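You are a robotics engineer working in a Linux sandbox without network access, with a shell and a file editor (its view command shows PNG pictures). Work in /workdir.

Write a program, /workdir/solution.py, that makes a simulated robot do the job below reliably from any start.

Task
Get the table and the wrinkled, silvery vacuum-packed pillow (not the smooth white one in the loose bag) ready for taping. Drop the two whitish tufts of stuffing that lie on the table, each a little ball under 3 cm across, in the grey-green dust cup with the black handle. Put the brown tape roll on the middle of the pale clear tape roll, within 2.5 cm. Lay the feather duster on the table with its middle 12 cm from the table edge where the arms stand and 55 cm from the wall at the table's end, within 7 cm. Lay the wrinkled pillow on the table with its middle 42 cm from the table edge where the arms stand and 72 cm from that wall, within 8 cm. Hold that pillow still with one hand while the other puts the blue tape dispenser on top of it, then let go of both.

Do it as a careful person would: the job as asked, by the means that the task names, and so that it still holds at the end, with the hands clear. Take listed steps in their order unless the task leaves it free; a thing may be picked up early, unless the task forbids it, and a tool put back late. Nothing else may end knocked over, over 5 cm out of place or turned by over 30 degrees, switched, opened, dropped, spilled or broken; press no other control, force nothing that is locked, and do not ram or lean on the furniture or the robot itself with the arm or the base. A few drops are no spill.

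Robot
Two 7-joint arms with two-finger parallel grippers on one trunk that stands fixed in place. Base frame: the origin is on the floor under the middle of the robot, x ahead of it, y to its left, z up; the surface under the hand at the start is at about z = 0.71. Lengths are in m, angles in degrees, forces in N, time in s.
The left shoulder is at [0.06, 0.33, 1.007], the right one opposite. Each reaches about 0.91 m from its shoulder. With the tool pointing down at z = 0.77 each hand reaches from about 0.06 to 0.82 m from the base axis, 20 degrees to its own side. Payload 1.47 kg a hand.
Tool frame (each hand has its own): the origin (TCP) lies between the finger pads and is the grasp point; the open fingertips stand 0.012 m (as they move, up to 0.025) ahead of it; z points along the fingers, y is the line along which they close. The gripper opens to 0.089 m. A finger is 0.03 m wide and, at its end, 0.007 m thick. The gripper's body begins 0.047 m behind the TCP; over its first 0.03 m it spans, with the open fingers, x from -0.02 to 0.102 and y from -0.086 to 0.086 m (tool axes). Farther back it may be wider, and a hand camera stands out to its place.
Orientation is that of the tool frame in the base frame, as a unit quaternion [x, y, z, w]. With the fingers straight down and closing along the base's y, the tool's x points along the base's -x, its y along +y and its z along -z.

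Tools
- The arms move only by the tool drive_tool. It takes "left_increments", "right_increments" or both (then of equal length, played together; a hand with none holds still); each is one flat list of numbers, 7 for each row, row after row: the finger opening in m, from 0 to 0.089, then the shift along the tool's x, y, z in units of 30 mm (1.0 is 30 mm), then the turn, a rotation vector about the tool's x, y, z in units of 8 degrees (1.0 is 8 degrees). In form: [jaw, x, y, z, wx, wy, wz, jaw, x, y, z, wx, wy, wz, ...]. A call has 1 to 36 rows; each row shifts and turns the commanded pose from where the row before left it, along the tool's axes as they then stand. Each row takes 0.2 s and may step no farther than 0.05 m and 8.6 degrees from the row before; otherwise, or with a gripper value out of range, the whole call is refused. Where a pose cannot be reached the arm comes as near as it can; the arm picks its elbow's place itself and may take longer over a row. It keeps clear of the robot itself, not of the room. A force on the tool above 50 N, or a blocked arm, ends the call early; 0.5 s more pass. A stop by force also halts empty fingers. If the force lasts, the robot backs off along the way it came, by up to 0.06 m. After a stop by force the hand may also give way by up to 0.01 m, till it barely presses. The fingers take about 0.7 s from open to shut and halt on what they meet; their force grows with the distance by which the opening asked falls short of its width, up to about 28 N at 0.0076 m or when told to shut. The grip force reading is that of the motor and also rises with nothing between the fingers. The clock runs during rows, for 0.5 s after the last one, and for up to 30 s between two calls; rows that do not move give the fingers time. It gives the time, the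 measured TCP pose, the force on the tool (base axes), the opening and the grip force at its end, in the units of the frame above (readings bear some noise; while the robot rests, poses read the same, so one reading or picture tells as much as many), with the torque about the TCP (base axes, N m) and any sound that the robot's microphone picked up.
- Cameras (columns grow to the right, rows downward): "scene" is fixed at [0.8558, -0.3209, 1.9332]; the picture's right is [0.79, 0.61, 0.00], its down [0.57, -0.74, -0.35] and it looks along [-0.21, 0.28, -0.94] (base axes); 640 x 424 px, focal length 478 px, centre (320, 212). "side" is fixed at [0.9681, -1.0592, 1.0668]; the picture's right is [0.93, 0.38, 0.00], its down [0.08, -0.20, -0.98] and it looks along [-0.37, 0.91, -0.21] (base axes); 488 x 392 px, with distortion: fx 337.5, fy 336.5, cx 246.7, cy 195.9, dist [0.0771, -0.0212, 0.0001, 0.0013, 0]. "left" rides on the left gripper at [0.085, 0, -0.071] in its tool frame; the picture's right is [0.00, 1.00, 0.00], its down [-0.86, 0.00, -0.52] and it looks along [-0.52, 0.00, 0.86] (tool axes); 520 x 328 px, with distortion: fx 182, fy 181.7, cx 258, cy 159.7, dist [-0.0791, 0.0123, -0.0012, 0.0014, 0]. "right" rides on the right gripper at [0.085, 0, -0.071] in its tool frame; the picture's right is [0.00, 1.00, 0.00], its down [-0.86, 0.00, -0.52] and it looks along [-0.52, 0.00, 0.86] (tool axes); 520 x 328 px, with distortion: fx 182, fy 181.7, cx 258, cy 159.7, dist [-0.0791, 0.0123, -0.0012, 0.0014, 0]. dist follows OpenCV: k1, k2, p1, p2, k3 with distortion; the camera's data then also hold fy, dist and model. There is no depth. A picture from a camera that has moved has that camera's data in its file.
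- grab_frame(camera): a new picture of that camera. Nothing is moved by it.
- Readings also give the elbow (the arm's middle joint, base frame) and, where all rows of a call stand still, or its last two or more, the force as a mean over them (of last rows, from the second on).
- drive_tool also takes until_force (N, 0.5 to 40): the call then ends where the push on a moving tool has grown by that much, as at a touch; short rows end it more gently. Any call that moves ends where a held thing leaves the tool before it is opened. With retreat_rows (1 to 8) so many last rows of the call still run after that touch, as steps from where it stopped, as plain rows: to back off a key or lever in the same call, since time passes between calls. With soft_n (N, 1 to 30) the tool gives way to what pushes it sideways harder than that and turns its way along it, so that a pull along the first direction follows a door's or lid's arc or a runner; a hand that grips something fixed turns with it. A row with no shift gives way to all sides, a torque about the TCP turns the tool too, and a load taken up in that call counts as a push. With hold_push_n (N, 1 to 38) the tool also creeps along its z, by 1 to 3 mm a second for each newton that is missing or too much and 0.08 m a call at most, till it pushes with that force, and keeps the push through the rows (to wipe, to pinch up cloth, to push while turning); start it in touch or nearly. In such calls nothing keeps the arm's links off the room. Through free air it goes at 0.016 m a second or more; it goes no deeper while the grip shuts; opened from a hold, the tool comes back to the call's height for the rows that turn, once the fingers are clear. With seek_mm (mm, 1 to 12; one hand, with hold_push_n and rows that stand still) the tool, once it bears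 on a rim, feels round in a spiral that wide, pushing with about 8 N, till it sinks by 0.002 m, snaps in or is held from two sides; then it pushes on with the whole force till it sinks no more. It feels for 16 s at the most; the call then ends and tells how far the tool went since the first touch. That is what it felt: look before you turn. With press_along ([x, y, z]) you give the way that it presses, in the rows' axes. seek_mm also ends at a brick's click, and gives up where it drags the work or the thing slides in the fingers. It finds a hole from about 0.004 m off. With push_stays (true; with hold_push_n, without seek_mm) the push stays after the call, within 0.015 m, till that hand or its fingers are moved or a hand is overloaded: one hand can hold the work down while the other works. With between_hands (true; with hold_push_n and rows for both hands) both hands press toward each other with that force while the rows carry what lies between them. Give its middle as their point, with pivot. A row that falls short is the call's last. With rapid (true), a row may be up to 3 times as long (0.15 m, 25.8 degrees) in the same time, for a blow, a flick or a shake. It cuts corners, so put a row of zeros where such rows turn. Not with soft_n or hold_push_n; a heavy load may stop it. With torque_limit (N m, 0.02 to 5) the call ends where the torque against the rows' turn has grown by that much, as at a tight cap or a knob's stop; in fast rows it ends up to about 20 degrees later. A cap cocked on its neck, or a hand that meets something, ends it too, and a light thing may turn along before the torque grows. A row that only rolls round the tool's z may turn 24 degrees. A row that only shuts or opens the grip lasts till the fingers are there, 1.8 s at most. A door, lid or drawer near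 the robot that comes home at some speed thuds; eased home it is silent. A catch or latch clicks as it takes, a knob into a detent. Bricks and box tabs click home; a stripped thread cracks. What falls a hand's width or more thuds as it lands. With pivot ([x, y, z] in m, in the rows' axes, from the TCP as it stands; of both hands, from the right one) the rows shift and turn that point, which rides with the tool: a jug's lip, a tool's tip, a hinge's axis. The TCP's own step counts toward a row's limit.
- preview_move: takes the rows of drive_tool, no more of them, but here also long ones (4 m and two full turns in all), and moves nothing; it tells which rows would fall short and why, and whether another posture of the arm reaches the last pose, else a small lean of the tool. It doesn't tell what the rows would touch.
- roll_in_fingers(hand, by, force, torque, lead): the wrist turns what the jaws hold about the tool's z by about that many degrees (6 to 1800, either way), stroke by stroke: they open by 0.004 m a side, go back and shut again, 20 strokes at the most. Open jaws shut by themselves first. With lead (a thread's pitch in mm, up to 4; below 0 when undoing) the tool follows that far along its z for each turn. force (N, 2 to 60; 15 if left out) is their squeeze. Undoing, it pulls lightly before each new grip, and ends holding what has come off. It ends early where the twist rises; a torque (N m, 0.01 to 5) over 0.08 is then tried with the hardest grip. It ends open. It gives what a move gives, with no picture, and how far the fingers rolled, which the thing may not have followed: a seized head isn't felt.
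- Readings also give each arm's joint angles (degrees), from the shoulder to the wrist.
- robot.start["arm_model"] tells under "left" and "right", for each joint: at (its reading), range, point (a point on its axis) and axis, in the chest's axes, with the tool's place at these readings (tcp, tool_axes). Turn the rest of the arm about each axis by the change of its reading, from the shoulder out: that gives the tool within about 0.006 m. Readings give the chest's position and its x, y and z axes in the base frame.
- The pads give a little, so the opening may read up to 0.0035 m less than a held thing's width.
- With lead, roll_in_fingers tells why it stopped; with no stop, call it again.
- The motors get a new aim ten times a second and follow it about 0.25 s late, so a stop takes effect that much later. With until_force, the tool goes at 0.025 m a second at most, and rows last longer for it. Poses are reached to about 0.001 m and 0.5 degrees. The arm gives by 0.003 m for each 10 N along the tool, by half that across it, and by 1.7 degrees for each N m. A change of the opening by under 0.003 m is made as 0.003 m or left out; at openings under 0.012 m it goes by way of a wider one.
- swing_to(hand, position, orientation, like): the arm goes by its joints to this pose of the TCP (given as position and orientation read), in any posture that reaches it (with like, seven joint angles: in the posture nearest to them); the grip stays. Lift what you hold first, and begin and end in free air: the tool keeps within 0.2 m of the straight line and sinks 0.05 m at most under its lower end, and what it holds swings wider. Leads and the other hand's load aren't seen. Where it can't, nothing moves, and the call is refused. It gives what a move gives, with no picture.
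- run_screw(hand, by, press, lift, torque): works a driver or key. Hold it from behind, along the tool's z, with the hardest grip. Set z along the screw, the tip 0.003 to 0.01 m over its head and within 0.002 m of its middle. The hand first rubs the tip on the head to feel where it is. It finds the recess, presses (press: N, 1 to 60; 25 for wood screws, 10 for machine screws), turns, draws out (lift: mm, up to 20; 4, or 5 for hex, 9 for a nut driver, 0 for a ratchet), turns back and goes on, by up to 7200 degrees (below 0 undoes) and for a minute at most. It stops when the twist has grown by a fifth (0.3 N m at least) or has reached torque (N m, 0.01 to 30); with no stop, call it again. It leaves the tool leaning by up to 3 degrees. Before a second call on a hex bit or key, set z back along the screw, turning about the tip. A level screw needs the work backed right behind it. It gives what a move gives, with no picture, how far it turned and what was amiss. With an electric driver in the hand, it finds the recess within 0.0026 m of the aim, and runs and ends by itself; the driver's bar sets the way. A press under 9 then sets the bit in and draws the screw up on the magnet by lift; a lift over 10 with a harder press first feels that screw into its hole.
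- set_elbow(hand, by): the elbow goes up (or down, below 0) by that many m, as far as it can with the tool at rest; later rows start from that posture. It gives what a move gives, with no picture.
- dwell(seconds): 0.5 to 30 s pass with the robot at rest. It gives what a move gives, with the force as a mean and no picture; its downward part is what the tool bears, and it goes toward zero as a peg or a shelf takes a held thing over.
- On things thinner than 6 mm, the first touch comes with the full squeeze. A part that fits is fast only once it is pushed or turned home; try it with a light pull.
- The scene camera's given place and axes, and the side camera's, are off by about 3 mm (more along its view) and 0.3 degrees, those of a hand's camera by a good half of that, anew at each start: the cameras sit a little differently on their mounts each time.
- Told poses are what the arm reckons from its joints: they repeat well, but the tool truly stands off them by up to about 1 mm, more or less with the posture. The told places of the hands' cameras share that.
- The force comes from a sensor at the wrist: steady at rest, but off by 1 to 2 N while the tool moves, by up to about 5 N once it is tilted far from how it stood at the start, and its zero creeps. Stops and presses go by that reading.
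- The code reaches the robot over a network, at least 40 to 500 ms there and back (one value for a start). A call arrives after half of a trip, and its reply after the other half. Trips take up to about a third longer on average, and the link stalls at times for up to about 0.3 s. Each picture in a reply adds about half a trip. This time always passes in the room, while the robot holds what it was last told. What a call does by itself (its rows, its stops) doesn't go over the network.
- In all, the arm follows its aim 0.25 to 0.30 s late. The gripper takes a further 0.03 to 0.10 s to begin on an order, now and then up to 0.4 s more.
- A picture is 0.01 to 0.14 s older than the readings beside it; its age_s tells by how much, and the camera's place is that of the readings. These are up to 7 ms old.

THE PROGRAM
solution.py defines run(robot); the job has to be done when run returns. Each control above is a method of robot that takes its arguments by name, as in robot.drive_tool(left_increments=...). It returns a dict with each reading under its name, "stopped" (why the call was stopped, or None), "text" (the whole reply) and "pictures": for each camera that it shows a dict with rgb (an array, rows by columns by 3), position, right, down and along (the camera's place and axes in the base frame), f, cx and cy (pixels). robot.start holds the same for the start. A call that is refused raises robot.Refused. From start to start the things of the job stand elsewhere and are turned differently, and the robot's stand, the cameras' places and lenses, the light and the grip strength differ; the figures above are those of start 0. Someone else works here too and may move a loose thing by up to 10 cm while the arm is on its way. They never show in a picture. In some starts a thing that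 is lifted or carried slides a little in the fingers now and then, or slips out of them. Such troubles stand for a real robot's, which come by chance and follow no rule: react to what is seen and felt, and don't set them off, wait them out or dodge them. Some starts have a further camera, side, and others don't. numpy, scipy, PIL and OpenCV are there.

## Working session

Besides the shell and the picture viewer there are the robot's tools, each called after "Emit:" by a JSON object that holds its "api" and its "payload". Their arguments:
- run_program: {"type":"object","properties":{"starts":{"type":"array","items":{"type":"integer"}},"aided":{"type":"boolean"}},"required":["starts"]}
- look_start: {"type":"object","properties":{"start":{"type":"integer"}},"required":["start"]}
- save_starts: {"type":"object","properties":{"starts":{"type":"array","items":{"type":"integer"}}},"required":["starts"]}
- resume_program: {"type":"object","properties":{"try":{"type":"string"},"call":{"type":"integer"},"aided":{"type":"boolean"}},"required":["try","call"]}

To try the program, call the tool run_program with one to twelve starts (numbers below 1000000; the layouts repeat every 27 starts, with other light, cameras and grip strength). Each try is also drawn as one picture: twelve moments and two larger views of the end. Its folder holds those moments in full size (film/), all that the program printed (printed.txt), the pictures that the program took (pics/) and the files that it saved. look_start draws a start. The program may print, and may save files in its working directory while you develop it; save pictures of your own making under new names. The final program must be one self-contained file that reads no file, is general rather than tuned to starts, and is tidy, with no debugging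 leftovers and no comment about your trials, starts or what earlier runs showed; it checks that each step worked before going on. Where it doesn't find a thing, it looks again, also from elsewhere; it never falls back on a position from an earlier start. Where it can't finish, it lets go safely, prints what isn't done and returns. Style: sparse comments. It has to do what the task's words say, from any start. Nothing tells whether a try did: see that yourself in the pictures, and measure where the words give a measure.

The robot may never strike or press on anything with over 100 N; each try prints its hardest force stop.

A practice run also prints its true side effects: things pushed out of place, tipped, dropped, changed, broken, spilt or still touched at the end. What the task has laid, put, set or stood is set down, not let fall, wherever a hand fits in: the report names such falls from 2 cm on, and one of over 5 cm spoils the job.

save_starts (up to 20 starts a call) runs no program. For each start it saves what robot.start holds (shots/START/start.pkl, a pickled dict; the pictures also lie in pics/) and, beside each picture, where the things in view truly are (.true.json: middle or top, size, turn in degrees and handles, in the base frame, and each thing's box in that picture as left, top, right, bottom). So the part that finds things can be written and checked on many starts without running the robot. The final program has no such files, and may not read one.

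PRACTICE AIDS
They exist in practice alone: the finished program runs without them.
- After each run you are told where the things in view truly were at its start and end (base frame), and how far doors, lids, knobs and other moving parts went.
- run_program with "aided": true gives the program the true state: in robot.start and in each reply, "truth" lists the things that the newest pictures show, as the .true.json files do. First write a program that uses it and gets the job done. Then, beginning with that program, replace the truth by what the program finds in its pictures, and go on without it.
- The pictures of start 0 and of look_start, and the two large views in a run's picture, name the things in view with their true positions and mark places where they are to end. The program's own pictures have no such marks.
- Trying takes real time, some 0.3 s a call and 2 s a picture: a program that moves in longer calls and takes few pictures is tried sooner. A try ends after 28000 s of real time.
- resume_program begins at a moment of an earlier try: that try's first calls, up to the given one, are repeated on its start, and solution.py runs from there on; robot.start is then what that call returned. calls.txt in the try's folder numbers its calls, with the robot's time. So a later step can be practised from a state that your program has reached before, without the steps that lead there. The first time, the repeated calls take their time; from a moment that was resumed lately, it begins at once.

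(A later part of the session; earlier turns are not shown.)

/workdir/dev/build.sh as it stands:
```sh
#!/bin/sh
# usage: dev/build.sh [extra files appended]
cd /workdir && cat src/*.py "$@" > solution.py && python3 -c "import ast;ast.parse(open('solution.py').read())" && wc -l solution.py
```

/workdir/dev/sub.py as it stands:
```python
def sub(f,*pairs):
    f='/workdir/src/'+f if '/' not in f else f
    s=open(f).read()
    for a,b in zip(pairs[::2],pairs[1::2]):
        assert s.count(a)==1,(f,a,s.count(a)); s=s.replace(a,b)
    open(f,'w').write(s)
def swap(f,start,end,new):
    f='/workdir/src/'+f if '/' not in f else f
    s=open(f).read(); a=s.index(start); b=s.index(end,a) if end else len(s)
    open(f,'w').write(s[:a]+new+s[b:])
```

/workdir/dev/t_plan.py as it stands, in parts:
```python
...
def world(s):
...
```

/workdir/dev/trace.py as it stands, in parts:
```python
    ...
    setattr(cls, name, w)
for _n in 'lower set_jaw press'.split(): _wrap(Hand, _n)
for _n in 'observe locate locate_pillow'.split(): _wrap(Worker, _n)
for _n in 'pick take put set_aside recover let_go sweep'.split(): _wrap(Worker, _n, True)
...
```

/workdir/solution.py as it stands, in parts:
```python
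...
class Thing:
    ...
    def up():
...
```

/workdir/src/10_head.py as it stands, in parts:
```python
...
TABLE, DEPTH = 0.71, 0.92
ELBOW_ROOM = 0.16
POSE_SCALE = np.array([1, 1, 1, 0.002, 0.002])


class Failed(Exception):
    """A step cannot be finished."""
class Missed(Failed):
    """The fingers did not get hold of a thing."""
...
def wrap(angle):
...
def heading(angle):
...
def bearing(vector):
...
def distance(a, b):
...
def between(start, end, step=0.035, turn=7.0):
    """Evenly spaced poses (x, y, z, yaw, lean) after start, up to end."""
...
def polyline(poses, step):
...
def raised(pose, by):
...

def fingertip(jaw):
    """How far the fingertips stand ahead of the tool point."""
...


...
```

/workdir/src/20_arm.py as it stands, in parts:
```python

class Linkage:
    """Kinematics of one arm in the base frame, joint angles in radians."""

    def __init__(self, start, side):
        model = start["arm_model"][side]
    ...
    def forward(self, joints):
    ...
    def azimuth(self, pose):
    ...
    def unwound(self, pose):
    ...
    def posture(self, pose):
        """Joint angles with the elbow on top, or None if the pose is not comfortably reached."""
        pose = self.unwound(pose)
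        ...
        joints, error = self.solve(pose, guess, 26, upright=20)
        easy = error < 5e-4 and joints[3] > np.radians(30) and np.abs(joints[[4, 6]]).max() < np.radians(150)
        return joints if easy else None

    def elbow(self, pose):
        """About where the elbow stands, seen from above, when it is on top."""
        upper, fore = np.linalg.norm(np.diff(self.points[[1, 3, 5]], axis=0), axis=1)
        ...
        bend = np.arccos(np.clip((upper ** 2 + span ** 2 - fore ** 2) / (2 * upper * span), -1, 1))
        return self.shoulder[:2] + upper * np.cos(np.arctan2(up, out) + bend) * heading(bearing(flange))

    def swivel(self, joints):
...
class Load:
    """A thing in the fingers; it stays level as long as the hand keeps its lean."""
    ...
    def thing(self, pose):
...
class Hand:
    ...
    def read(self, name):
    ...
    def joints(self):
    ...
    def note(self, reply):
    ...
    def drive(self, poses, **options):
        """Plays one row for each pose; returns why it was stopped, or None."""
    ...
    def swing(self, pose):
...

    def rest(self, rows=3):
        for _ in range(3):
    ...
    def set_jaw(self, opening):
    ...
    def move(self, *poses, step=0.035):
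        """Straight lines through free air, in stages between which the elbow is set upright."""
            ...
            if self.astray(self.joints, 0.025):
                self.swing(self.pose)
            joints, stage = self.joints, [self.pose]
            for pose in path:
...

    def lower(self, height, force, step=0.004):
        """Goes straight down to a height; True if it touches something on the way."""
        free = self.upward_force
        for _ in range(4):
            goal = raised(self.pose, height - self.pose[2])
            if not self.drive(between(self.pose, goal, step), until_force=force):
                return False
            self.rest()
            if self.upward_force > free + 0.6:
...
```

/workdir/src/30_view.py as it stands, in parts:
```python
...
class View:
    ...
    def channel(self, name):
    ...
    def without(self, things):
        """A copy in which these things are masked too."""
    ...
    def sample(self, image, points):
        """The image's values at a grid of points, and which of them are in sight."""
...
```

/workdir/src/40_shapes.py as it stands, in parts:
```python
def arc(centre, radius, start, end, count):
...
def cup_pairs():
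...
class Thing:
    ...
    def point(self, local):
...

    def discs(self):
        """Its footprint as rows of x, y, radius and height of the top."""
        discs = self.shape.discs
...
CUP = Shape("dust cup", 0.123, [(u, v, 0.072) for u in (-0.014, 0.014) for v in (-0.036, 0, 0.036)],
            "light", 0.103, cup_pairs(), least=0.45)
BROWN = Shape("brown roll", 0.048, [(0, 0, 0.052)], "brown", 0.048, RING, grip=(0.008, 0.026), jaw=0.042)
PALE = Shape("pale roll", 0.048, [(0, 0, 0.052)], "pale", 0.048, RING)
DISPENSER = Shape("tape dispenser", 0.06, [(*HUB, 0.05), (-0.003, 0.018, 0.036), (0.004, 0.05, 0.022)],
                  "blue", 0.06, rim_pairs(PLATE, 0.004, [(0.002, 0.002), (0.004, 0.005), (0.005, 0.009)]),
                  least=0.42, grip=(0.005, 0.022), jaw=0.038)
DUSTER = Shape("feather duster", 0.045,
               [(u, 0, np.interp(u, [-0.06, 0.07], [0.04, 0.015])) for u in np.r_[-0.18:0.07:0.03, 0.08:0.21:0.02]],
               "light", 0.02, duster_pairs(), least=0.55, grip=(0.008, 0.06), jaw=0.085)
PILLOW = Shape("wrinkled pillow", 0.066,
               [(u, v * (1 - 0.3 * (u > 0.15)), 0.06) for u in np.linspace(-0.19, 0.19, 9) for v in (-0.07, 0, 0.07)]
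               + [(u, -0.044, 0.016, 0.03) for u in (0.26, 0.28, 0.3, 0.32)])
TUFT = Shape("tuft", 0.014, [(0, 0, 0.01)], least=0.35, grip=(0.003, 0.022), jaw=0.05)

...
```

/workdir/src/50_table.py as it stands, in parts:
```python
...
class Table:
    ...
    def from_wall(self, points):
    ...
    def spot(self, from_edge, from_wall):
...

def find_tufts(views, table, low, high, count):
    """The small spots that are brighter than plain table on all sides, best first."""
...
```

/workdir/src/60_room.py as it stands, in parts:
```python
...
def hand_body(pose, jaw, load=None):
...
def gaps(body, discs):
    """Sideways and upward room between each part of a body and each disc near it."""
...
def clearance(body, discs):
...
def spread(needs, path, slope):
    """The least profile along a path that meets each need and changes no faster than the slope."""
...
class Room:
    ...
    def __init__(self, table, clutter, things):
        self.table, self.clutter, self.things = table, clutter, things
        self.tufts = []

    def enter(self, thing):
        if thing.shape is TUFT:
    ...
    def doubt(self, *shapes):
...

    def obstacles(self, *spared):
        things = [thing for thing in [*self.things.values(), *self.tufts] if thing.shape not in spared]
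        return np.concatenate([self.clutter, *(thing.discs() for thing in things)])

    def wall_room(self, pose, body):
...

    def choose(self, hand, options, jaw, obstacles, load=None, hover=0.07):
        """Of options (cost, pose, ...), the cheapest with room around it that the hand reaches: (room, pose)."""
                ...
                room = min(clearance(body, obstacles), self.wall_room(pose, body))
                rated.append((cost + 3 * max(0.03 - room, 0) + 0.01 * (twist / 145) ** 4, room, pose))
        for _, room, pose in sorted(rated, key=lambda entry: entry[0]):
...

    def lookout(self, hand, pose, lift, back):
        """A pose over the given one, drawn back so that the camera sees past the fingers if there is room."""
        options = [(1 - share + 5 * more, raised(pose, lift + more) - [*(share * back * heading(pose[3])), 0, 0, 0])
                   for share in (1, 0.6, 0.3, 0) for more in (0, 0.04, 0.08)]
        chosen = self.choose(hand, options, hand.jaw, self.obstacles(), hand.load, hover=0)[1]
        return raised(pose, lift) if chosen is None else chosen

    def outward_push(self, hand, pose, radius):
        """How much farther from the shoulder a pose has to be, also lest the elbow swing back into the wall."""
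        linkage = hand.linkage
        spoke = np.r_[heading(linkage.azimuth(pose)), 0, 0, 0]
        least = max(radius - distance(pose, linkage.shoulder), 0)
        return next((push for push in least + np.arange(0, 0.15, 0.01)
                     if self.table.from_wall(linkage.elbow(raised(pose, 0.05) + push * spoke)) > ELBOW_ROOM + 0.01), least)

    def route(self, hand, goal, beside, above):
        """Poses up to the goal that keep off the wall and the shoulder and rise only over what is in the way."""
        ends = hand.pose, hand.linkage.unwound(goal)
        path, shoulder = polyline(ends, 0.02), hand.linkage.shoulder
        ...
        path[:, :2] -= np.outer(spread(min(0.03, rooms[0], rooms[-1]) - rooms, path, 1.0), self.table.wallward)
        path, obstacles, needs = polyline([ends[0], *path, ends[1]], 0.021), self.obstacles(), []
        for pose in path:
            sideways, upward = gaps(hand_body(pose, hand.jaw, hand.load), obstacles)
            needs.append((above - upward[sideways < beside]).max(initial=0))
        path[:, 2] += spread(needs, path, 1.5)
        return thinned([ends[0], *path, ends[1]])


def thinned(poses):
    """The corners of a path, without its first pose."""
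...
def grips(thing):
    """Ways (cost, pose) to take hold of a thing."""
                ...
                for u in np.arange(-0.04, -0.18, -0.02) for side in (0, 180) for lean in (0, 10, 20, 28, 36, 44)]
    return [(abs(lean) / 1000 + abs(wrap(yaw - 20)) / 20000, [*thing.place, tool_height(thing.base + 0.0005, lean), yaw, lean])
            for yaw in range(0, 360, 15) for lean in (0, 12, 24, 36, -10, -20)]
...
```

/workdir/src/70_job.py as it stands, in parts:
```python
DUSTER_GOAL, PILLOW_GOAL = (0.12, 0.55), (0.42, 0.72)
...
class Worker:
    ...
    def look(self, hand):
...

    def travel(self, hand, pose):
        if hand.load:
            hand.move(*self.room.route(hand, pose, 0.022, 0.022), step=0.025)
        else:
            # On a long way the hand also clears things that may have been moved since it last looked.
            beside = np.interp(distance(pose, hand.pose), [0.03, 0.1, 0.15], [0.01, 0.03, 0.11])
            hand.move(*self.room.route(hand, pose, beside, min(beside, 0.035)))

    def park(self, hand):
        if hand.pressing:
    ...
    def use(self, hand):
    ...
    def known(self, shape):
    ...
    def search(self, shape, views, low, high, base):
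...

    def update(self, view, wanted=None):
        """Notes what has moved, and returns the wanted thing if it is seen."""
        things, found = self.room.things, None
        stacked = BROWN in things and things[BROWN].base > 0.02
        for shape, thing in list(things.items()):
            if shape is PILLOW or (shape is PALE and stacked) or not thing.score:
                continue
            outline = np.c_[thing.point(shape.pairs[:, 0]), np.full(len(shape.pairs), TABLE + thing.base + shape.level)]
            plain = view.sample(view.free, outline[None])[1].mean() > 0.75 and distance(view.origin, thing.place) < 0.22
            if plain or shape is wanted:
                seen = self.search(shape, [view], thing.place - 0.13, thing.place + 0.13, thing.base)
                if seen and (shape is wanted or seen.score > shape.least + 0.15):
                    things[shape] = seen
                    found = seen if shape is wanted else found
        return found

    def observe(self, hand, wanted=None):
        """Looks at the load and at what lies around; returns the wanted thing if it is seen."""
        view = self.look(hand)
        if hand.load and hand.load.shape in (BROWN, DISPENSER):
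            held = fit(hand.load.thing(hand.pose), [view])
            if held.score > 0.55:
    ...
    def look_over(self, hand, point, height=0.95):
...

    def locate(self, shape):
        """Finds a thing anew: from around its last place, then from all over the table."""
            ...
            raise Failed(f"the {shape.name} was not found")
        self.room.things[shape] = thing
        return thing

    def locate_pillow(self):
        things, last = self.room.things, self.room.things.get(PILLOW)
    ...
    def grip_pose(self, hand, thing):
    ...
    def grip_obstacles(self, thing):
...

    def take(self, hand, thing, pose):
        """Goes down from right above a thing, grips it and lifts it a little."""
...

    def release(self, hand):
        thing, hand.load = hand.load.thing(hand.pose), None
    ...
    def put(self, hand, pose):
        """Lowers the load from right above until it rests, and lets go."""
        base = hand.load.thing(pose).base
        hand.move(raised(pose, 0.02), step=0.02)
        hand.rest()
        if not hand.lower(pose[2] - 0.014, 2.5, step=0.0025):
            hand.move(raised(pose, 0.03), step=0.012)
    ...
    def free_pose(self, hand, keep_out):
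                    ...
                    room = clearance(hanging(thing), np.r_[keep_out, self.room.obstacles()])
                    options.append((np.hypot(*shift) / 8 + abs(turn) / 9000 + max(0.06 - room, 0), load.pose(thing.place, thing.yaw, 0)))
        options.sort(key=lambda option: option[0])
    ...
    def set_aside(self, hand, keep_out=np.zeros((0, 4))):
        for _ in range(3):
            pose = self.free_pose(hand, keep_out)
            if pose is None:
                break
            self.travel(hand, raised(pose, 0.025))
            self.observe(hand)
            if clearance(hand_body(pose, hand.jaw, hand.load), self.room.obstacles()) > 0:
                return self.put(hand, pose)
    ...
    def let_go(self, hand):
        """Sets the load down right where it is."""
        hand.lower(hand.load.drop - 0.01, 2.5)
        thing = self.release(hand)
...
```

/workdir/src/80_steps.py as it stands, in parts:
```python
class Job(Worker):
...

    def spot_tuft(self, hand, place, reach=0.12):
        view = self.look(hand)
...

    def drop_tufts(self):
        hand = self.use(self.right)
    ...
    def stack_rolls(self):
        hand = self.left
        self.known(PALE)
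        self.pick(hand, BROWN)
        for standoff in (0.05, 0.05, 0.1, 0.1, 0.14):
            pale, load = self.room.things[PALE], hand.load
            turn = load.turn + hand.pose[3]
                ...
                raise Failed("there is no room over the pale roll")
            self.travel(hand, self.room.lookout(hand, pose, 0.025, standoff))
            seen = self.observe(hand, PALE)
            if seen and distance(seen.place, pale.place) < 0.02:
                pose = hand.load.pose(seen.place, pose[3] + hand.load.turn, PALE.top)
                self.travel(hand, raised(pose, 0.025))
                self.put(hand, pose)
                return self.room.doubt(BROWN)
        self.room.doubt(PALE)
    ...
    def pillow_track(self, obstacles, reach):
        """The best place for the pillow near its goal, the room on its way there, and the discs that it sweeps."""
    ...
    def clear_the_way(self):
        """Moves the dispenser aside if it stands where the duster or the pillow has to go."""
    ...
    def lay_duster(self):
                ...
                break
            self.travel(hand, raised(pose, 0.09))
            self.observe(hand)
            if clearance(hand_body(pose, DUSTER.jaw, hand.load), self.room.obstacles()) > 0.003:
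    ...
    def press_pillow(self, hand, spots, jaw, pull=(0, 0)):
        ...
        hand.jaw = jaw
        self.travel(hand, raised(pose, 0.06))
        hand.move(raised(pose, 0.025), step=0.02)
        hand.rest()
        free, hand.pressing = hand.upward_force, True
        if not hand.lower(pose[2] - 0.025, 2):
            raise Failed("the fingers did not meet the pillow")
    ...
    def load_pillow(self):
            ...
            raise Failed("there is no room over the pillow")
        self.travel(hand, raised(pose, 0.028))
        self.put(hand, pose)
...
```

```bash
cd /workdir
cat > /tmp/p.py <<'E'
exec(open('/workdir/dev/sub.py').read())
sub('10_head.py','ELBOW_ROOM = 0.16\n','ELBOW_ROOM = 0.16\nLEEWAY = 0.1  # how far someone may have moved a thing since it was last seen\n')
sub('20_arm.py',
'''        easy = error < 5e-4 and joints[3] > np.radians(30) and np.abs(joints[[4, 6]]).max() < np.radians(150)
        return joints if easy else None
''','''        easy = (EASY[:, 0] < np.degrees(joints)) & (np.degrees(joints) < EASY[:, 1])
        return joints if error < 5e-4 and easy.all() else None
''',
'''

class Linkage:''','''

EASY = np.array([(-170, 170), (-110, 110), (-20, 20), (30, 169), (-150, 150), (10, 170), (-150, 150)])


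class Linkage:''',
'''    def elbow(self, pose):
        """About where the elbow stands, seen from above, when it is on top."""''','''    def fold(self, pose):
        """With the elbow on top: about where it stands, seen from above, and how far the wrist is from the shoulder."""''',
"heading(bearing(flange))\n","heading(bearing(flange)), span\n",
'''    def rest(self, rows=3):''','''    def straighten(self):
        if not self.swing(self.pose):
            self.note(self.robot.set_elbow(hand=self.side, by=0.2))

    def rest(self, rows=3):''',
'''                self.swing(self.pose)
            joints, stage''','''                self.straighten()
            joints, stage''',
'''    def lower(self, height, force, step=0.004):
        """Goes straight down to a height; True if it touches something on the way."""
        free = self.upward_force
        for _ in range(4):
            goal = raised(self.pose, height - self.pose[2])
            if not self.drive(between(self.pose, goal, step), until_force=force):
                return False
''','''    def sink(self, height, force=4, step=0.004):
        """Goes straight down to a height; True if it is stopped on the way."""
        return bool(self.drive(between(self.pose, at_height(self.pose, height), step), until_force=force))

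    def land(self, height, force, step=0.004):
        """Like sink, but goes on after a stop at which nothing bears the hand."""
        free = self.upward_force
        for _ in range(4):
            if not self.sink(height, force, step):
                return False
''')
sub('10_head.py','''def fingertip(jaw):''','''def at_height(pose, height):
    return raised(pose, height - pose[2])


def fingertip(jaw):''')
sub('40_shapes.py','''    def discs(self):
''','''    def matches(self, other):
        return distance(self.place, other.place) < 0.015 and (self.shape.round or abs(wrap(self.yaw - other.yaw)) < 12)

    def discs(self):
''','cup_pairs(), least=0.45','cup_pairs(), least=0.5','least=0.35, grip=(0.003','grip=(0.003')
sub('50_table.py','''def find_tufts(''','''def tuft_contrast(view, place):
    """How far a spot outshines the ring around it; a glint, unlike a tuft, has a bright halo."""
    rings = np.stack([arc(place, radius, 0, 345, 24) for radius in (0.003, 0.011, 0.022)])
    light = view.sample(view.channel("light"), np.dstack([rings, np.full(rings.shape[:2], TABLE + 0.006)]))[0]
    core, halo, plain = np.median(light, axis=1)
    return core - halo - 2 * max(halo - plain, 0)


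def find_tufts(''')
sub('60_room.py',
'''        self.tufts = []

    def enter''','''        self.tufts, self.fresh = [], set()

    def enter''',
'''    def obstacles(self, *spared):
        things = [thing for thing in [*self.things.values(), *self.tufts] if thing.shape not in spared]
        return np.concatenate([self.clutter, *(thing.discs() for thing in things)])
''','''    def obstacles(self, *spared, leeway=0.0):
        things = [thing for thing in [*self.things.values(), *self.tufts] if thing.shape not in spared]
        return np.concatenate([self.clutter, *(thing.discs() + [0, 0, leeway, 0] for thing in things)])

    def in_sight(self):
        """The things that one picture can place; the pale roll comes after those that are mistaken for it."""
        stacked = BROWN in self.things and self.things[BROWN].base > 0.02
        shapes = (CUP, BROWN, DISPENSER, DUSTER) + (() if stacked else (PALE,))
        return [self.things[shape] for shape in shapes if shape in self.things]

    def unsure(self, body):
        """The shapes that may by now be in the way of a body."""
        things = [thing for thing in self.in_sight() if thing.shape not in self.fresh]
        things += [thing for thing in self.things.values() if not thing.score]
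        return [thing.shape for thing in things if clearance(body, thing.discs() + [0, 0, LEEWAY, 0]) < 0.01]

    def headroom(self, hand, pose, obstacles):
        """How much higher a pose has to be to pass over all that is near it."""
        sideways, upward = gaps(hand_body(pose, hand.jaw, hand.load), obstacles)
        return (0.025 - upward[sideways < 0.022]).max(initial=0)
''',
'load=None, hover=0.07):','load=None, hover=0.09):',
'''    def lookout(self, hand, pose, lift, back):
        """A pose over the given one, drawn back so that the camera sees past the fingers if there is room."""
        options = [(1 - share + 5 * more, raised(pose, lift + more) - [*(share * back * heading(pose[3])), 0, 0, 0])
                   for share in (1, 0.6, 0.3, 0) for more in (0, 0.04, 0.08)]
        chosen = self.choose(hand, options, hand.jaw, self.obstacles(), hand.load, hover=0)[1]
        return raised(pose, lift) if chosen is None else chosen
''','''    def lookout(self, hand, pose, lift, back=0.0):
        """A safe pose over the given one, drawn back so that the camera sees past the fingers if there is room."""
        options, obstacles = [], self.obstacles(leeway=LEEWAY)
        for share in (1, 0.6, 0.3, 0):
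            option = raised(pose, lift) - [*(share * back * heading(pose[3])), 0, 0, 0]
            options.append((1 - share, raised(option, self.headroom(hand, option, obstacles))))
        chosen = self.choose(hand, options, hand.jaw, obstacles, hand.load, hover=0)[1]
        return options[-1][1] if chosen is None else chosen
''',
'''    def outward_push(self, hand, pose, radius):
        """How much farther from the shoulder a pose has to be, also lest the elbow swing back into the wall."""
        linkage = hand.linkage
        spoke = np.r_[heading(linkage.azimuth(pose)), 0, 0, 0]
        least = max(radius - distance(pose, linkage.shoulder), 0)
        return next((push for push in least + np.arange(0, 0.15, 0.01)
                     if self.table.from_wall(linkage.elbow(raised(pose, 0.05) + push * spoke)) > ELBOW_ROOM + 0.01), least)

    def route(self, hand, goal, beside, above):''','''    def outward_push(self, hand, pose, radius):
        """How much farther from the shoulder a pose has to be, lest the arm fold up or its elbow meet the wall."""
        spoke = np.r_[heading(hand.linkage.azimuth(pose)), 0, 0, 0]
        least = max(radius - distance(pose, hand.linkage.shoulder), 0)
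        for push in least + np.arange(0, 0.15, 0.01):
            elbow, span = hand.linkage.fold(raised(pose, 0.05) + push * spoke)
            if span > 0.2 and self.table.from_wall(elbow) > ELBOW_ROOM + 0.01:
                return push
        return least

    def route(self, hand, goal):''',
'''        path, obstacles, needs = polyline([ends[0], *path, ends[1]], 0.021), self.obstacles(), []
        for pose in path:
            sideways, upward = gaps(hand_body(pose, hand.jaw, hand.load), obstacles)
            needs.append((above - upward[sideways < beside]).max(initial=0))
        path[:, 2] += spread(needs, path, 1.5)
''','''        path, obstacles = polyline([ends[0], *path, ends[1]], 0.021), self.obstacles(leeway=LEEWAY)
        path[:, 2] += spread([self.headroom(hand, pose, obstacles) for pose in path], path, 1.5)
''',
'thing.base + 0.0005','thing.base + 0.002')
E
python3 /tmp/p.py
```

```text
(no output)
```

```bash
cd /workdir; cat > /tmp/p.py <<'E'
exec(open('/workdir/dev/sub.py').read())
swap('60_room.py','    def route(self','def thinned','''    def lifted(self, hand, poses):
        path, obstacles = polyline(poses, 0.021), self.obstacles(leeway=LEEWAY)
        path[:, 2] += spread([self.headroom(hand, pose, obstacles) for pose in path], path, 1.5)
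        return path

    def route(self, hand, goal):
        """Poses up to the goal that keep off the wall and the shoulder and rise only over what is near."""
        ends = hand.pose, hand.linkage.unwound(goal)
        path = self.lifted(hand, ends)
        radius = min(0.28, *(distance(end, hand.linkage.shoulder) for end in ends))
        pushes = spread([self.outward_push(hand, pose, radius) for pose in path], path, 1.0)
        spokes = [heading(hand.linkage.azimuth(pose)) for pose in path]
        rooms = np.array([self.wall_room(pose, hand_body(pose, hand.jaw, hand.load)) for pose in path])
        bent = path.copy()
        bent[:, :2] += pushes[:, None] * spokes
        bent[:, :2] -= np.outer(spread(min(0.03, rooms[0], rooms[-1]) - rooms, path, 1.0), self.table.wallward)
        return thinned([ends[0], *self.lifted(hand, [path[0], *bent, path[-1]]), ends[1]])


''')
sub('60_room.py','raised(pose, 0.05) + push','raised(pose, 0.01) + push',
'''        spokes = [heading(hand.linkage.azimuth(pose)) for pose in path]
        rooms = np.array([self.wall_room(pose, hand_body(pose, hand.jaw, hand.load)) for pose in path])
        bent = path.copy()
        bent[:, :2] += pushes[:, None] * spokes
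''','''        bent = path + [[*(push * heading(hand.linkage.azimuth(pose))), 0, 0, 0] for push, pose in zip(pushes, path)]
        rooms = np.array([self.wall_room(pose, hand_body(pose, hand.jaw, hand.load)) for pose in bent])
''')
swap('70_job.py','    def travel(','    def park(','''    def travel(self, hand, pose):
        hand.move(*self.room.route(hand, pose), step=0.025 if hand.load else 0.035)

    def hover(self, hand, pose, lift, back=0.0):
        self.travel(hand, self.room.lookout(hand, pose, lift, back))

''')
swap('70_job.py','    def update(','    def observe(','''    def update(self, view, wanted=None):
        """Notes which things are in their places and which have moved; returns the wanted one if it is seen."""
        room, found = self.room, None
        for thing in room.in_sight():
            shape = thing.shape
            if not thing.score or (shape is not wanted and distance(view.origin, thing.place) > 0.3):
                continue
            seen = self.search(shape, [view], thing.place - 0.13, thing.place + 0.13, thing.base)
            if not seen:
                continue
            if shape is wanted and (seen.matches(thing) or seen.score > shape.least + 0.15):
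                found = room.things[shape] = seen
                room.fresh.add(shape)
            elif seen.matches(thing):
                room.fresh.add(shape)
            elif seen.score > shape.least + 0.3:
                room.things[shape] = seen
                room.fresh.discard(shape)
        return found

''')
sub('70_job.py','''    def locate(self, shape):''','''    def check_around(self, hand, body):
        """Takes a look at whatever may have been moved into the way of a body; False if nothing needs one."""
        unsure = self.room.unsure(body)
        for shape in unsure:
            thing = self.room.things[shape]
            if thing.score and shape not in self.room.fresh:
                if not self.update(self.look_over(self.use(hand), thing.place), shape):
                    self.room.doubt(shape)
            self.known(shape)
        return bool(unsure)

    def locate(self, shape):''',
'''        self.room.things[shape] = thing
        return thing
''','''        self.room.things[shape] = thing
        self.room.fresh.add(shape)
        return thing
''')
swap('70_job.py','    def take(','    def release(','''    def descend(self, hand, pose, slack):
        """Moves over a pose and goes down to it; if it meets something more than `slack` above, it goes back up."""
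        above = hand.pose[2]
        hand.move(at_height(pose, above), step=0.02)
        if hand.sink(pose[2]) and hand.pose[2] > pose[2] + slack:
            hand.move(at_height(hand.pose, above), step=0.015)
            raise Failed(f"the {hand.side} hand met something on its way down")

    def take(self, hand, thing, pose):
        """Goes down from above a thing, grips it and lifts it a little."""
        shape, above = thing.shape, hand.pose[2]
        self.descend(hand, pose, 0.006)
        if not shape.grip[0] < hand.set_jaw(0.0) < shape.grip[1]:
            hand.set_jaw(shape.jaw)
            hand.move(at_height(hand.pose, above), step=0.02)
            raise Missed(f"the fingers did not close on the {shape.name}")
        hand.load = Load(thing, hand.pose)
        self.room.things.pop(shape, None)
        hand.move(raised(hand.pose, 0.022), step=0.008)

    def pick(self, hand, shape):
        self.room.fresh.clear()
        for _ in range(7):
            thing = self.known(shape)
            pose = self.grip_pose(self.use(hand), thing)
            hand.jaw = shape.jaw
            self.hover(hand, pose, TABLE + thing.base + shape.top + 0.065 - pose[2])
            seen = self.observe(hand, shape)
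            if not seen:
                self.room.doubt(shape)
            elif seen.matches(thing) and not self.check_around(hand, hand_body(pose, shape.jaw)):
                yaw = thing.yaw if shape.round else seen.yaw
                return self.take(hand, seen, Load(thing, pose).pose(seen.place, yaw, seen.base))
        raise Failed(f"the {shape.name} could not be placed in the picture")

''')
sub('70_job.py','''        """Lowers the load from right above until it rests, and lets go."""''','''        """Lowers the load from above until it rests, and lets go."""''',
'''        hand.move(raised(pose, 0.02), step=0.02)
        hand.rest()
        if not hand.lower(pose[2] - 0.014, 2.5, step=0.0025):''','''        self.descend(hand, raised(pose, 0.02), 0.008)
        hand.rest()
        if not hand.land(pose[2] - 0.014, 2.5, step=0.0025):''',
'max(0.06 - room, 0), load.pose','max(0.08 - room, 0), load.pose',
'''            self.travel(hand, raised(pose, 0.025))
            self.observe(hand)''','''            self.hover(hand, pose, 0.04)
            self.observe(hand)''',
'hand.lower(hand.load.drop - 0.01, 2.5)','hand.land(hand.load.drop - 0.01, 2.5)')
swap('80_steps.py','    def spot_tuft(','    def drop_tufts(','''    def spot_tuft(self, hand, place):
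        """The tuft at a place, or else a likely spot that it may have been moved to."""
        view = self.look(hand)
        self.update(view)
        view = view.without(self.room.things.values())
        spots = [spot for spot in find_tufts([view], self.room.table, place - 0.14, place + 0.14, 5)
                 if spot.score > 0.15 and spot.score + tuft_contrast(view, spot.place) > 1.4
                 and sum(distance(spot.place, miss) < 0.01 for miss in self.missed) < 2]
        here = [spot for spot in spots if distance(spot.place, place) < 0.02]
        near = [spot for spot in spots if distance(spot.place, place) < LEEWAY + 0.02 and spot.score > 0.35]
        return next(iter(here + near), None)

    def pick_tuft(self, hand, tuft):
        """Takes a close look at a likely spot and picks the tuft up if there is one."""
        hand.jaw = TUFT.jaw
        self.room.fresh.clear()
        for _ in range(5):
            pose = self.room.choose(self.use(hand), grips(tuft), TUFT.jaw, self.grip_obstacles(tuft))[1]
            if pose is None:
                return False
            # Seen from right above, a tuft is clear of the lamps' reflections.
            self.hover(hand, pose, 0.09, 0.075 - pose[4] / 700)
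            seen = self.spot_tuft(hand, tuft.place)
            if not seen:
                return False
            self.room.tufts = [other for other in self.room.tufts if distance(other.place, seen.place) > 0.02]
            pose[:2] = seen.place
            if seen.matches(tuft) and not self.check_around(hand, hand_body(pose, TUFT.jaw)):
                try:
                    self.take(hand, seen, pose)
                    return True
                except Missed:
                    self.missed.append(seen.place)
            tuft = seen
        return False

    def drop_tuft(self, hand):
        for _ in range(5):
            cup = self.known(CUP)
            # The open half of the cup is split by its handle.
            options = [(abs(turn) / 3000 + abs(lean) / 1000,
                        [*cup.point((u, -0.047)), TABLE + 0.116, cup.yaw + side + turn, lean])
                       for u in (-0.04, 0.04) for side in (0, 180) for turn in (0, -20, 20) for lean in (0, -8, 8)]
            pose = self.room.choose(self.use(hand), options, 0.03, self.room.obstacles(CUP, TUFT))[1]
            if pose is None:
                raise Failed("the dust cup's opening is out of reach")
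            self.hover(hand, pose, 0.08)
            seen = self.observe(hand, CUP)
            if not seen:
                self.room.doubt(CUP)
            elif seen.matches(cup):
                self.descend(hand, Load(cup, pose).pose(seen.place, seen.yaw, 0), 0.004)
                hand.rest()
                hand.load = None
                hand.set_jaw(0.032)
                self.tufts_left -= 1
                return hand.move(raised(hand.pose, 0.08), step=0.015)
        raise Failed("the dust cup could not be placed in the picture")

''')
sub('80_steps.py','''            self.travel(hand, self.room.lookout(hand, pose, 0.025, standoff))
            seen = self.observe(hand, PALE)
            if seen and distance(seen.place, pale.place) < 0.02:
                pose = hand.load.pose(seen.place, pose[3] + hand.load.turn, PALE.top)
                self.travel(hand, raised(pose, 0.025))
                self.put(hand, pose)
''','''            self.hover(hand, pose, 0.025, standoff)
            seen = self.observe(hand, PALE)
            if seen and seen.matches(pale):
                pose = hand.load.pose(seen.place, pose[3] + hand.load.turn, PALE.top)
                self.hover(hand, pose, 0.025)
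                self.put(hand, pose)
''',
'''        hand = self.left
        self.clear_the_way()
        self.pick(hand, DUSTER)''','''        hand = self.left
        self.room.fresh.clear()
        self.check_around(hand, np.array([[*self.room.table.spot(*DUSTER_GOAL), 0.25, TABLE]]))
        self.clear_the_way()
        self.pick(hand, DUSTER)''',
"self.travel(hand, raised(pose, 0.09))\n            self.observe(hand)","self.hover(hand, pose, 0.09)\n            self.observe(hand)",
'''        self.travel(hand, raised(pose, 0.06))
        hand.move(raised(pose, 0.025), step=0.02)
        hand.rest()
        free, hand.pressing = hand.upward_force, True
        if not hand.lower(pose[2] - 0.025, 2):''','''        self.hover(hand, pose, 0.06)
        self.descend(hand, raised(pose, 0.025), 0.008)
        hand.rest()
        free, hand.pressing = hand.upward_force, True
        if not hand.land(pose[2] - 0.025, 2):''',
'''        for _ in range(3):
            pillow = self.known(PILLOW)
            self.clear_the_way()
''','''        for _ in range(3):
            self.room.fresh.clear()
            pillow = self.known(PILLOW)
            if distance(pillow.place, self.room.table.spot(*PILLOW_GOAL)) > 0.03:
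                self.check_around(hand, self.pillow_track(np.zeros((0, 4)), 0)[2] - [0, 0, 0, PILLOW.top])
            self.clear_the_way()
''',
"self.travel(hand, raised(pose, 0.028))","self.hover(hand, pose, 0.028)")
sub('/workdir/dev/trace.py',"'lower set_jaw press'","'sink land set_jaw press straighten'","'observe locate locate_pillow'","'observe locate locate_pillow check_around'")
E
python3 /tmp/p.py; grep -n "lower(" src/*.py; sed -i "s/^for _n in 'sink land set_jaw press straighten'/for _n in 'sink land set_jaw press'/" dev/trace.py; dev/build.sh dev/trace.py; time python3 dev/t_plan.py
```

```text
1611 solution.py
 0 w0.60  t  38/0   t  40/0   cup 238/0   brown  40/0   stack 105/0   disp 162/0   ASIDE[ 0.5  -0.28] duster  35/28 u-0.06 lay  77/28 off0 y-90 pillow 88 off0 disp  71/0  
 1 w0.70  t 134/0   t 103/0   cup  52/0   brown  38/0   stack  73/0   disp  82/0   duster  35/28 u-0.06 lay  44/28 off0 y-100 pillow 83 off0 disp  74/0  
 2 w0.70  t 104/0   t  34/24  cup 168/0   brown  32/0   stack 112/0   disp 125/0   ASIDE[ 0.49 -0.25] duster  35/28 u-0.06 lay  82/28 off0 y-100 pillow 95 off0 disp  33/0  
 3 w0.70  t  41/-10 t  77/0   cup 115/0   brown  40/0   stack  47/0   disp  75/-20 ASIDE[ 0.56 -0.24] duster  35/28 u-0.06 lay  83/28 off0 y-100 pillow 60 off0 disp  58/0  
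 4 w0.60  t  41/-10 t  64/0   cup 168/0   brown  50/0   stack 127/0   disp  36/0   duster  35/28 u-0.06 lay  54/28 off0 y-90 pillow 42 off0 disp  69/0  
 5 w0.60  t 144/0   t  41/0   cup 198/0   brown  38/0   stack 173/0   disp  31/0   ASIDE[ 0.5  -0.28] duster  35/28 u-0.06 lay  53/28 off0 y-90 pillow 26 off36 disp  63/0  
 6 w0.70  t  39/0   t  47/0   cup 105/0   brown  46/0   stack  80/0   disp 173/0   ASIDE[ 0.47 -0.28] duster  35/28 u-0.06 lay  77/28 off0 y-100 pillow 73 off0 disp  67/0  
 7 w0.65  t 182/0   t  42/0   cup 117/0   brown  38/0   stack 121/0   disp  52/0   duster  35/28 u-0.06 lay  56/28 off0 y-100 pillow 25 off20 disp  80/0  
 8 w0.60  t  68/0   t  64/0   cup 164/0   brown  25/0   stack -1000/--  disp 111/0   duster  35/28 u-0.06 lay  94/28 off0 y-90 pillow 54 off0 disp  81/0  
 9 w0.65  t 137/0   t  50/0   cup 176/0   brown  58/0   stack  79/0   disp  45/0   ASIDE[ 0.5  -0.27] duster  35/28 u-0.06 lay  93/28 off0 y-100 pillow 91 off0 disp  80/0  
10 w0.60  t 161/0   t  46/0   cup 200/0   brown  76/0   stack  31/0   disp 139/0   ASIDE[ 0.48 -0.26] duster  35/28 u-0.06 lay 110/28 off0 y-90 pillow 93 off0 disp  92/0  
11 w0.70  t  13/-10 t 146/0   cup 253/0   brown  30/0   stack 101/0   disp  88/0   ASIDE[ 0.48 -0.28] duster  35/28 u-0.06 lay  98/28 off0 y-100 pillow 36 off0 disp  54/0  
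12 w0.70  t 103/0   t  77/0   cup 204/0   brown  58/0   stack  44/0   disp 105/0   duster  35/28 u-0.06 lay  47/28 off25 y60 pillow 76 off0 disp  36/-10
13 w0.60  t  40/0   t  32/0   cup 281/0   brown  29/0   stack  73/0   disp  41/0   ASIDE[ 0.58 -0.27] duster  35/28 u-0.06 lay  32/28 off0 y-90 pillow 47 off0 disp  26/0  
14 w0.70  t  83/0   t  18/-10 cup 195/0   brown  53/0   stack  78/0   disp  78/0   duster  35/28 u-0.06 lay  96/28 off0 y-100 pillow 26 off10 disp  34/0  
15 w0.60  t 174/0   t  42/0   cup 183/0   brown  39/0   stack 112/0   disp 109/0   duster  35/28 u-0.06 lay 101/28 off0 y-90 pillow 29 off0 disp  67/0  
16 w0.70  t  68/0   t  27/-10 cup 207/0   brown  34/0   stack 131/0   disp  85/0   duster  35/28 u-0.06 lay  61/28 off0 y-100 pillow 27 off20 disp  89/0  
17 w0.60  t 153/0   t  54/0   cup 155/0   brown 125/0   stack  94/0   disp -1000/--  duster  35/28 u-0.06 lay  62/28 off25 y60 pillow 73 off0 disp -1000/-- 
18 w0.60  t  30/0   t 101/0   cup 159/0   brown  46/0   stack 103/0   disp 134/0   ASIDE[ 0.51 -0.23] duster  35/28 u-0.06 lay 106/28 off0 y-90 pillow 84 off0 disp  54/0  
19 w0.60  t  98/0   t  23/-10 cup 207/0   brown  69/0   stack  65/0   disp  51/0   ASIDE[ 0.52 -0.27] duster  35/28 u-0.06 lay  99/28 off0 y-90 pillow 53 off0 disp  32/0  
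20 w0.70  t 112/0   t  35/0   cup  60/0   brown  43/0   stack  65/0   disp 120/0   ASIDE[ 0.53 -0.27] duster  35/28 u-0.06 lay  90/28 off0 y-100 pillow 81 off0 disp  67/0  
21 w0.65  t 123/0   t  84/0   cup 204/0   brown  40/0   stack  31/0   disp 124/0   ASIDE[ 0.47 -0.25] duster  35/28 u-0.06 lay  76/28 off0 y-100 pillow 27 off0 disp  67/0  
22 w0.70  t  58/0   t  80/0   cup 210/0   brown  78/0   stack  65/0   disp  45/-10 duster  35/28 u-0.06 lay  36/28 off25 y60 pillow 89 off0 disp  45/-10
23 w0.65  t  54/0   t 123/0   cup 192/0   brown  40/0   stack  54/0   disp  49/0   ASIDE[ 0.49 -0.27] duster  35/28 u-0.06 lay  70/28 off0 y-100 pillow 26 off32 disp  79/0  
24 w0.60  t  85/0   t  42/0   cup 206/0   brown  65/0   stack 101/0   disp  31/0   ASIDE[ 0.5  -0.26] duster  35/28 u-0.06 lay 109/28 off0 y-90 pillow 41 off0 disp  59/0  
25 w0.70  t  37/0   t  68/0   cup 226/0   brown  40/0   stack  38/0   disp  98/-20 duster  35/28 u-0.06 lay  36/28 off28 y60 pillow 54 off0 disp  28/-20
26 w0.60  t  31/0   t  50/0   cup 267/0   brown  40/0   stack 104/0   disp 149/0   ASIDE[ 0.5  -0.28] duster  35/28 u-0.06 lay 107/28 off0 y-90 pillow 76 off0 disp  70/0  
real	0m34.872s
user	0m34.696s
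sys	0m0.144s
```

```bash
cd /workdir; cat > /tmp/k.py <<'E'
exec(open("dev/t_plan.py").read().split("\nif __name__")[0])
EASY[:]=[(-180,180)]*7
for s,sh in((8,PALE),(17,DISPENSER)):
    job,t,w=world(s); L=job.left.linkage; th=job.room.things[sh]; print(s,w,th.place,th.yaw)
    if sh is PALE:
        ld=Load(job.room.things[BROWN],job.grip_pose(job.left,job.room.things[BROWN])); opts=[ld.pose(th.place,y,.048) for y in range(0,360,30)]
    else: opts=[np.array(p) for c,p in grips(th)][::2]
    for p in opts:
        o=str(L.unwound(p).round(2))
        for h in (0,.05,.09):
            j=L.posture(raised(p,h))
            o+=' | '+('None' if j is None else str(np.degrees(j).round().astype(int)[2:])+' e%.3f'%(w-L.forward(j)[2][3][1]))
        if o.count('None')<3: print(o)
E
python3 /tmp/k.py; grep -h "put L" runs/015_start8/log.txt | head -1;  grep -h "take L <disp" runs/015_start17/log.txt
```

```text
8 0.6000000000000001 [0.263 0.422] -1.0
[ 0.31  0.42  0.8  88.    0.  ] | [  0 170   0  30  68] e0.288 | [  0 167   0  44  68] e0.307 | [  0 163   0  54  68] e0.317
[  0.3    0.44   0.8  118.     0.  ] | [  0 169   0  30  93] e0.290 | [  0 167   0  44  93] e0.313 | [  0 163   0  54  93] e0.325
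[  0.29   0.46   0.8  148.     0.  ] | [  0 171   0  30 118] e0.297 | [  0 168   0  44 118] e0.325 | [  0 164   0  54 118] e0.339
[  0.26   0.46   0.8  178.     0.  ] | [  0 173   0  31 145] e0.311 | [  0 170   0  46 145] e0.342 | [  0 166   0  56 145] e0.357
[  0.24   0.46   0.8  208.     0.  ] | [  0 177   0  34 173] e0.331 | [  0 174   0  49 173] e0.364 | [  0 169   0  60 173] e0.378
[   0.23    0.44    0.8  -122.      0.  ] | None | [   0  177    0   54 -157] e0.382 | [   0  172    0   64 -157] e0.392
[  0.22   0.42   0.8  -92.     0.  ] | None | None | [   0  175    0   68 -122] e0.390
[  0.23   0.4    0.8  -62.     0.  ] | None | None | [  0 175   0  70 -86] e0.367
[  0.24   0.39   0.8  -32.     0.  ] | None | [  0 180   0  58 -49] e0.334 | [  0 174   0  68 -49] e0.339
[ 0.26  0.38  0.8  -2.    0.  ] | None | [  0 177   0  53 -16] e0.315 | [  0 172   0  63 -16] e0.319
[ 0.28  0.38  0.8  28.    0.  ] | [  0 176   0  33  14] e0.293 | [  0 173   0  48  14] e0.306 | [  0 168   0  59  14] e0.312
[ 0.3  0.4  0.8 58.   0. ] | [  0 173   0  31  42] e0.289 | [  0 169   0  46  42] e0.305 | [  0 165   0  56  42] e0.312
17 0.6000000000000001 [0.257 0.185] -180.0
[ 0.24  0.25  0.76 30.    0.  ] | None | None | [  0 178   0  58  54] e0.182
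[  0.24   0.25   0.76  30.   -10.  ] | [ -1 178  14  31  37] e0.248 | [  0 177   9  49  41] e0.227 | [  0 173   8  60  42] e0.218
[  0.24   0.25   0.76  30.   -20.  ] | [  0 172  21  40  25] e0.264 | [  0 170  16  54  30] e0.251 | [  0 167  14  65  33] e0.245
[   0.24    0.25    0.76 -150.     10.  ] | [  -1  178   14   31 -143] e0.248 | [   0  177    9   49 -139] e0.227 | [   0  173    8   60 -138] e0.218
[   0.24    0.25    0.76 -150.     20.  ] | [   0  172   21   40 -155] e0.264 | [   0  170   16   54 -150] e0.251 | [   0  167   14   65 -147] e0.245
[ 0.23  0.24  0.76 45.    0.  ] | None | None | [  0 179   0  59  72] e0.169
[  0.23   0.24   0.76  45.   -10.  ] | None | [ -1 179  11  49  56] e0.217 | [  0 176  10  61  57] e0.209
[  0.23   0.24   0.76  45.   -20.  ] | [ -1 176  28  37  34] e0.258 | [ -1 175  20  53  42] e0.246 | [ -1 171  17  64  45] e0.243
[   0.23    0.24    0.76 -135.     10.  ] | None | [  -1  179   11   49 -124] e0.217 | [   0  176   10   61 -123] e0.209
[   0.23    0.24    0.76 -135.     20.  ] | [  -1  176   28   37 -146] e0.258 | [  -1  175   20   53 -138] e0.246 | [  -1  171   17   64 -135] e0.243
[ 0.22  0.24  0.76 60.    0.  ] | None | None | [  0 179   0  60  90] e0.158
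[  0.22   0.24   0.76  60.   -10.  ] | None | None | [ -1 178  11  61  74] e0.196
[  0.22   0.24   0.76  60.   -20.  ] | None | [ -1 179  23  52  55] e0.236 | [ -1 176  20  64  59] e0.236
[   0.22    0.24    0.76 -120.     10.  ] | None | None | [  -1  178   11   61 -106] e0.196
[   0.22    0.24    0.76 -120.     20.  ] | None | [  -1  179   23   52 -125] e0.236 | [  -1  176   20   64 -121] e0.236
[ 0.22  0.23  0.76 75.    0.  ] | None | None | [  0 179   0  59 108] e0.149
[ 0.22  0.22  0.76 90.    0.  ] | None | None | [  0 178   0  58 126] e0.144
 149.1 #94  > put L [0.273 0.382 0.796 15 0.000]
 179.6 #115   > take L <dispenser 0.256,0.184 y-177 b0.000 s0.98 e1> [0.213 0.214 0.764 -87 -20]
 323.0 #198   > take L <dispenser 0.456,0.349 y-173 b0.000 s0.82 e4> [0.419 0.405 0.760 52 0.000]
```

```bash
cd /workdir; cat > /tmp/p.py <<'E'
exec(open('/workdir/dev/sub.py').read())
sub('20_arm.py','(30, 169)','(30, 179)','(10, 170)','(15, 170)')
sub('60_room.py','''                rated.append((cost + 3 * max(0.03 - room, 0) + 0.01 * (twist / 145) ** 4, room, pose))''',
'''                cramp = max(0.2 - hand.linkage.fold(raised(pose, hover / 2))[1], 0)
                rated.append((cost + 3 * max(0.03 - room, 0) + 0.01 * (twist / 145) ** 4 + cramp / 2, room, pose))''')
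E
python3 /tmp/p.py; python3 dev/t_plan.py | sed 's/  */ /g' | cut -c1-170
```

```text
 0 w0.60 t 38/0 t 40/0 cup 238/0 brown 40/0 stack 105/0 disp 162/0 ASIDE[ 0.5 -0.28] duster 35/28 u-0.06 lay 78/28 off0 y-100 pillow 88 off0 disp 71/0 
 1 w0.70 t 134/0 t 103/0 cup 52/0 brown 38/0 stack 73/0 disp 82/0 duster 35/28 u-0.06 lay 44/28 off0 y-100 pillow 83 off0 disp 74/0 
 2 w0.70 t 104/0 t 34/24 cup 168/0 brown 32/0 stack 112/0 disp 125/0 ASIDE[ 0.49 -0.25] duster 35/28 u-0.06 lay 82/28 off0 y-100 pillow 95 off0 disp 33/0 
 3 w0.70 t 41/-10 t 77/0 cup 115/0 brown 40/0 stack 47/0 disp 75/-20 ASIDE[ 0.56 -0.24] duster 35/28 u-0.06 lay 83/28 off0 y-100 pillow 60 off0 disp 58/0 
 4 w0.60 t 41/-10 t 64/0 cup 168/0 brown 50/0 stack 160/0 disp 36/0 duster 35/28 u-0.06 lay 63/28 off0 y-100 pillow 42 off0 disp 69/0 
 5 w0.60 t 144/0 t 41/0 cup 198/0 brown 38/0 stack 173/0 disp 31/0 ASIDE[ 0.5 -0.28] duster 35/28 u-0.06 lay 58/28 off0 y-100 pillow 26 off36 disp 63/0 
 6 w0.70 t 39/0 t 47/0 cup 105/0 brown 46/0 stack 80/0 disp 173/0 ASIDE[ 0.47 -0.28] duster 35/28 u-0.06 lay 77/28 off0 y-100 pillow 73 off0 disp 67/0 
 7 w0.65 t 182/0 t 42/0 cup 117/0 brown 38/0 stack 119/0 disp 52/0 duster 35/28 u-0.06 lay 56/28 off0 y-100 pillow 25 off20 disp 80/0 
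 8 w0.60 t 68/0 t 64/0 cup 164/0 brown 25/0 stack 56/0 disp 111/0 duster 35/28 u-0.06 lay 73/28 off0 y-100 pillow 54 off0 disp 81/0 
 9 w0.65 t 137/0 t 50/0 cup 176/0 brown 58/0 stack 84/0 disp 45/0 ASIDE[ 0.5 -0.27] duster 35/28 u-0.06 lay 93/28 off0 y-100 pillow 91 off0 disp 80/0 
10 w0.60 t 161/0 t 46/0 cup 200/0 brown 76/0 stack 31/0 disp 139/0 ASIDE[ 0.48 -0.26] duster 35/28 u-0.06 lay 90/28 off0 y-100 pillow 93 off0 disp 92/0 
11 w0.70 t 13/-10 t 146/0 cup 253/0 brown 30/0 stack 101/0 disp 88/0 ASIDE[ 0.48 -0.28] duster 35/28 u-0.06 lay 98/28 off0 y-100 pillow 36 off0 disp 54/0 
12 w0.70 t 103/0 t 77/0 cup 204/0 brown 58/0 stack 44/0 disp 105/0 duster 35/28 u-0.06 lay 47/28 off25 y60 pillow 76 off0 disp 27/0 
13 w0.60 t 40/0 t 32/0 cup 281/0 brown 29/0 stack 73/0 disp 41/0 ASIDE[ 0.58 -0.27] duster 35/28 u-0.06 lay 35/28 off0 y-100 pillow 47 off0 disp 26/0 
14 w0.70 t 83/0 t 18/-10 cup 195/0 brown 53/0 stack 70/0 disp 78/0 duster 35/28 u-0.06 lay 96/28 off0 y-100 pillow 26 off10 disp 34/0 
15 w0.60 t 174/0 t 42/0 cup 183/0 brown 39/0 stack 112/0 disp 109/0 duster 35/28 u-0.06 lay 106/28 off0 y-100 pillow 29 off0 disp 67/0 
16 w0.70 t 68/0 t 27/-10 cup 207/0 brown 34/0 stack 131/0 disp 85/0 duster 35/28 u-0.06 lay 61/28 off0 y-100 pillow 27 off20 disp 89/0 
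17 w0.60 t 153/0 t 54/0 cup 155/0 brown 125/0 stack 74/0 disp 124/-20 duster 35/28 u-0.06 lay 62/28 off25 y60 pillow 73 off0 disp 62/-20
18 w0.60 t 30/0 t 101/0 cup 159/0 brown 46/0 stack 120/0 disp 134/0 ASIDE[ 0.51 -0.23] duster 35/28 u-0.06 lay 112/28 off0 y-100 pillow 84 off0 disp 54/0 
19 w0.60 t 98/0 t 23/-10 cup 207/0 brown 69/0 stack 65/0 disp 51/0 ASIDE[ 0.52 -0.27] duster 35/28 u-0.06 lay 94/28 off0 y-100 pillow 53 off0 disp 32/0 
20 w0.70 t 112/0 t 35/0 cup 60/0 brown 43/0 stack 65/0 disp 120/0 ASIDE[ 0.53 -0.27] duster 35/28 u-0.06 lay 90/28 off0 y-100 pillow 81 off0 disp 67/0 
21 w0.65 t 123/0 t 84/0 cup 204/0 brown 40/0 stack 31/0 disp 124/0 ASIDE[ 0.47 -0.25] duster 35/28 u-0.06 lay 76/28 off0 y-100 pillow 27 off0 disp 67/0 
22 w0.70 t 58/0 t 80/0 cup 210/0 brown 78/0 stack 65/0 disp 45/-10 duster 35/28 u-0.06 lay 36/28 off25 y60 pillow 89 off0 disp 45/-10
23 w0.65 t 50/-10 t 123/0 cup 192/0 brown 40/0 stack 52/0 disp 49/0 ASIDE[ 0.49 -0.27] duster 35/28 u-0.06 lay 70/28 off0 y-100 pillow 26 off32 disp 79/0 
24 w0.60 t 85/-10 t 42/0 cup 206/0 brown 65/0 stack 101/0 disp 31/0 ASIDE[ 0.5 -0.26] duster 35/28 u-0.06 lay 83/28 off0 y-100 pillow 41 off0 disp 59/0 
25 w0.70 t 32/-10 t 68/0 cup 226/0 brown 40/0 stack 38/0 disp 90/-10 duster 35/28 u-0.06 lay 36/28 off28 y60 pillow 54 off0 disp 36/-10
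26 w0.60 t 31/0 t 50/0 cup 267/0 brown 40/0 stack 104/0 disp 149/0 ASIDE[ 0.5 -0.28] duster 35/28 u-0.06 lay 80/28 off0 y-100 pillow 76 off0 disp 70/0 
```

```bash
cd /workdir; dev/build.sh dev/trace.py
```

```text
1612 solution.py
```

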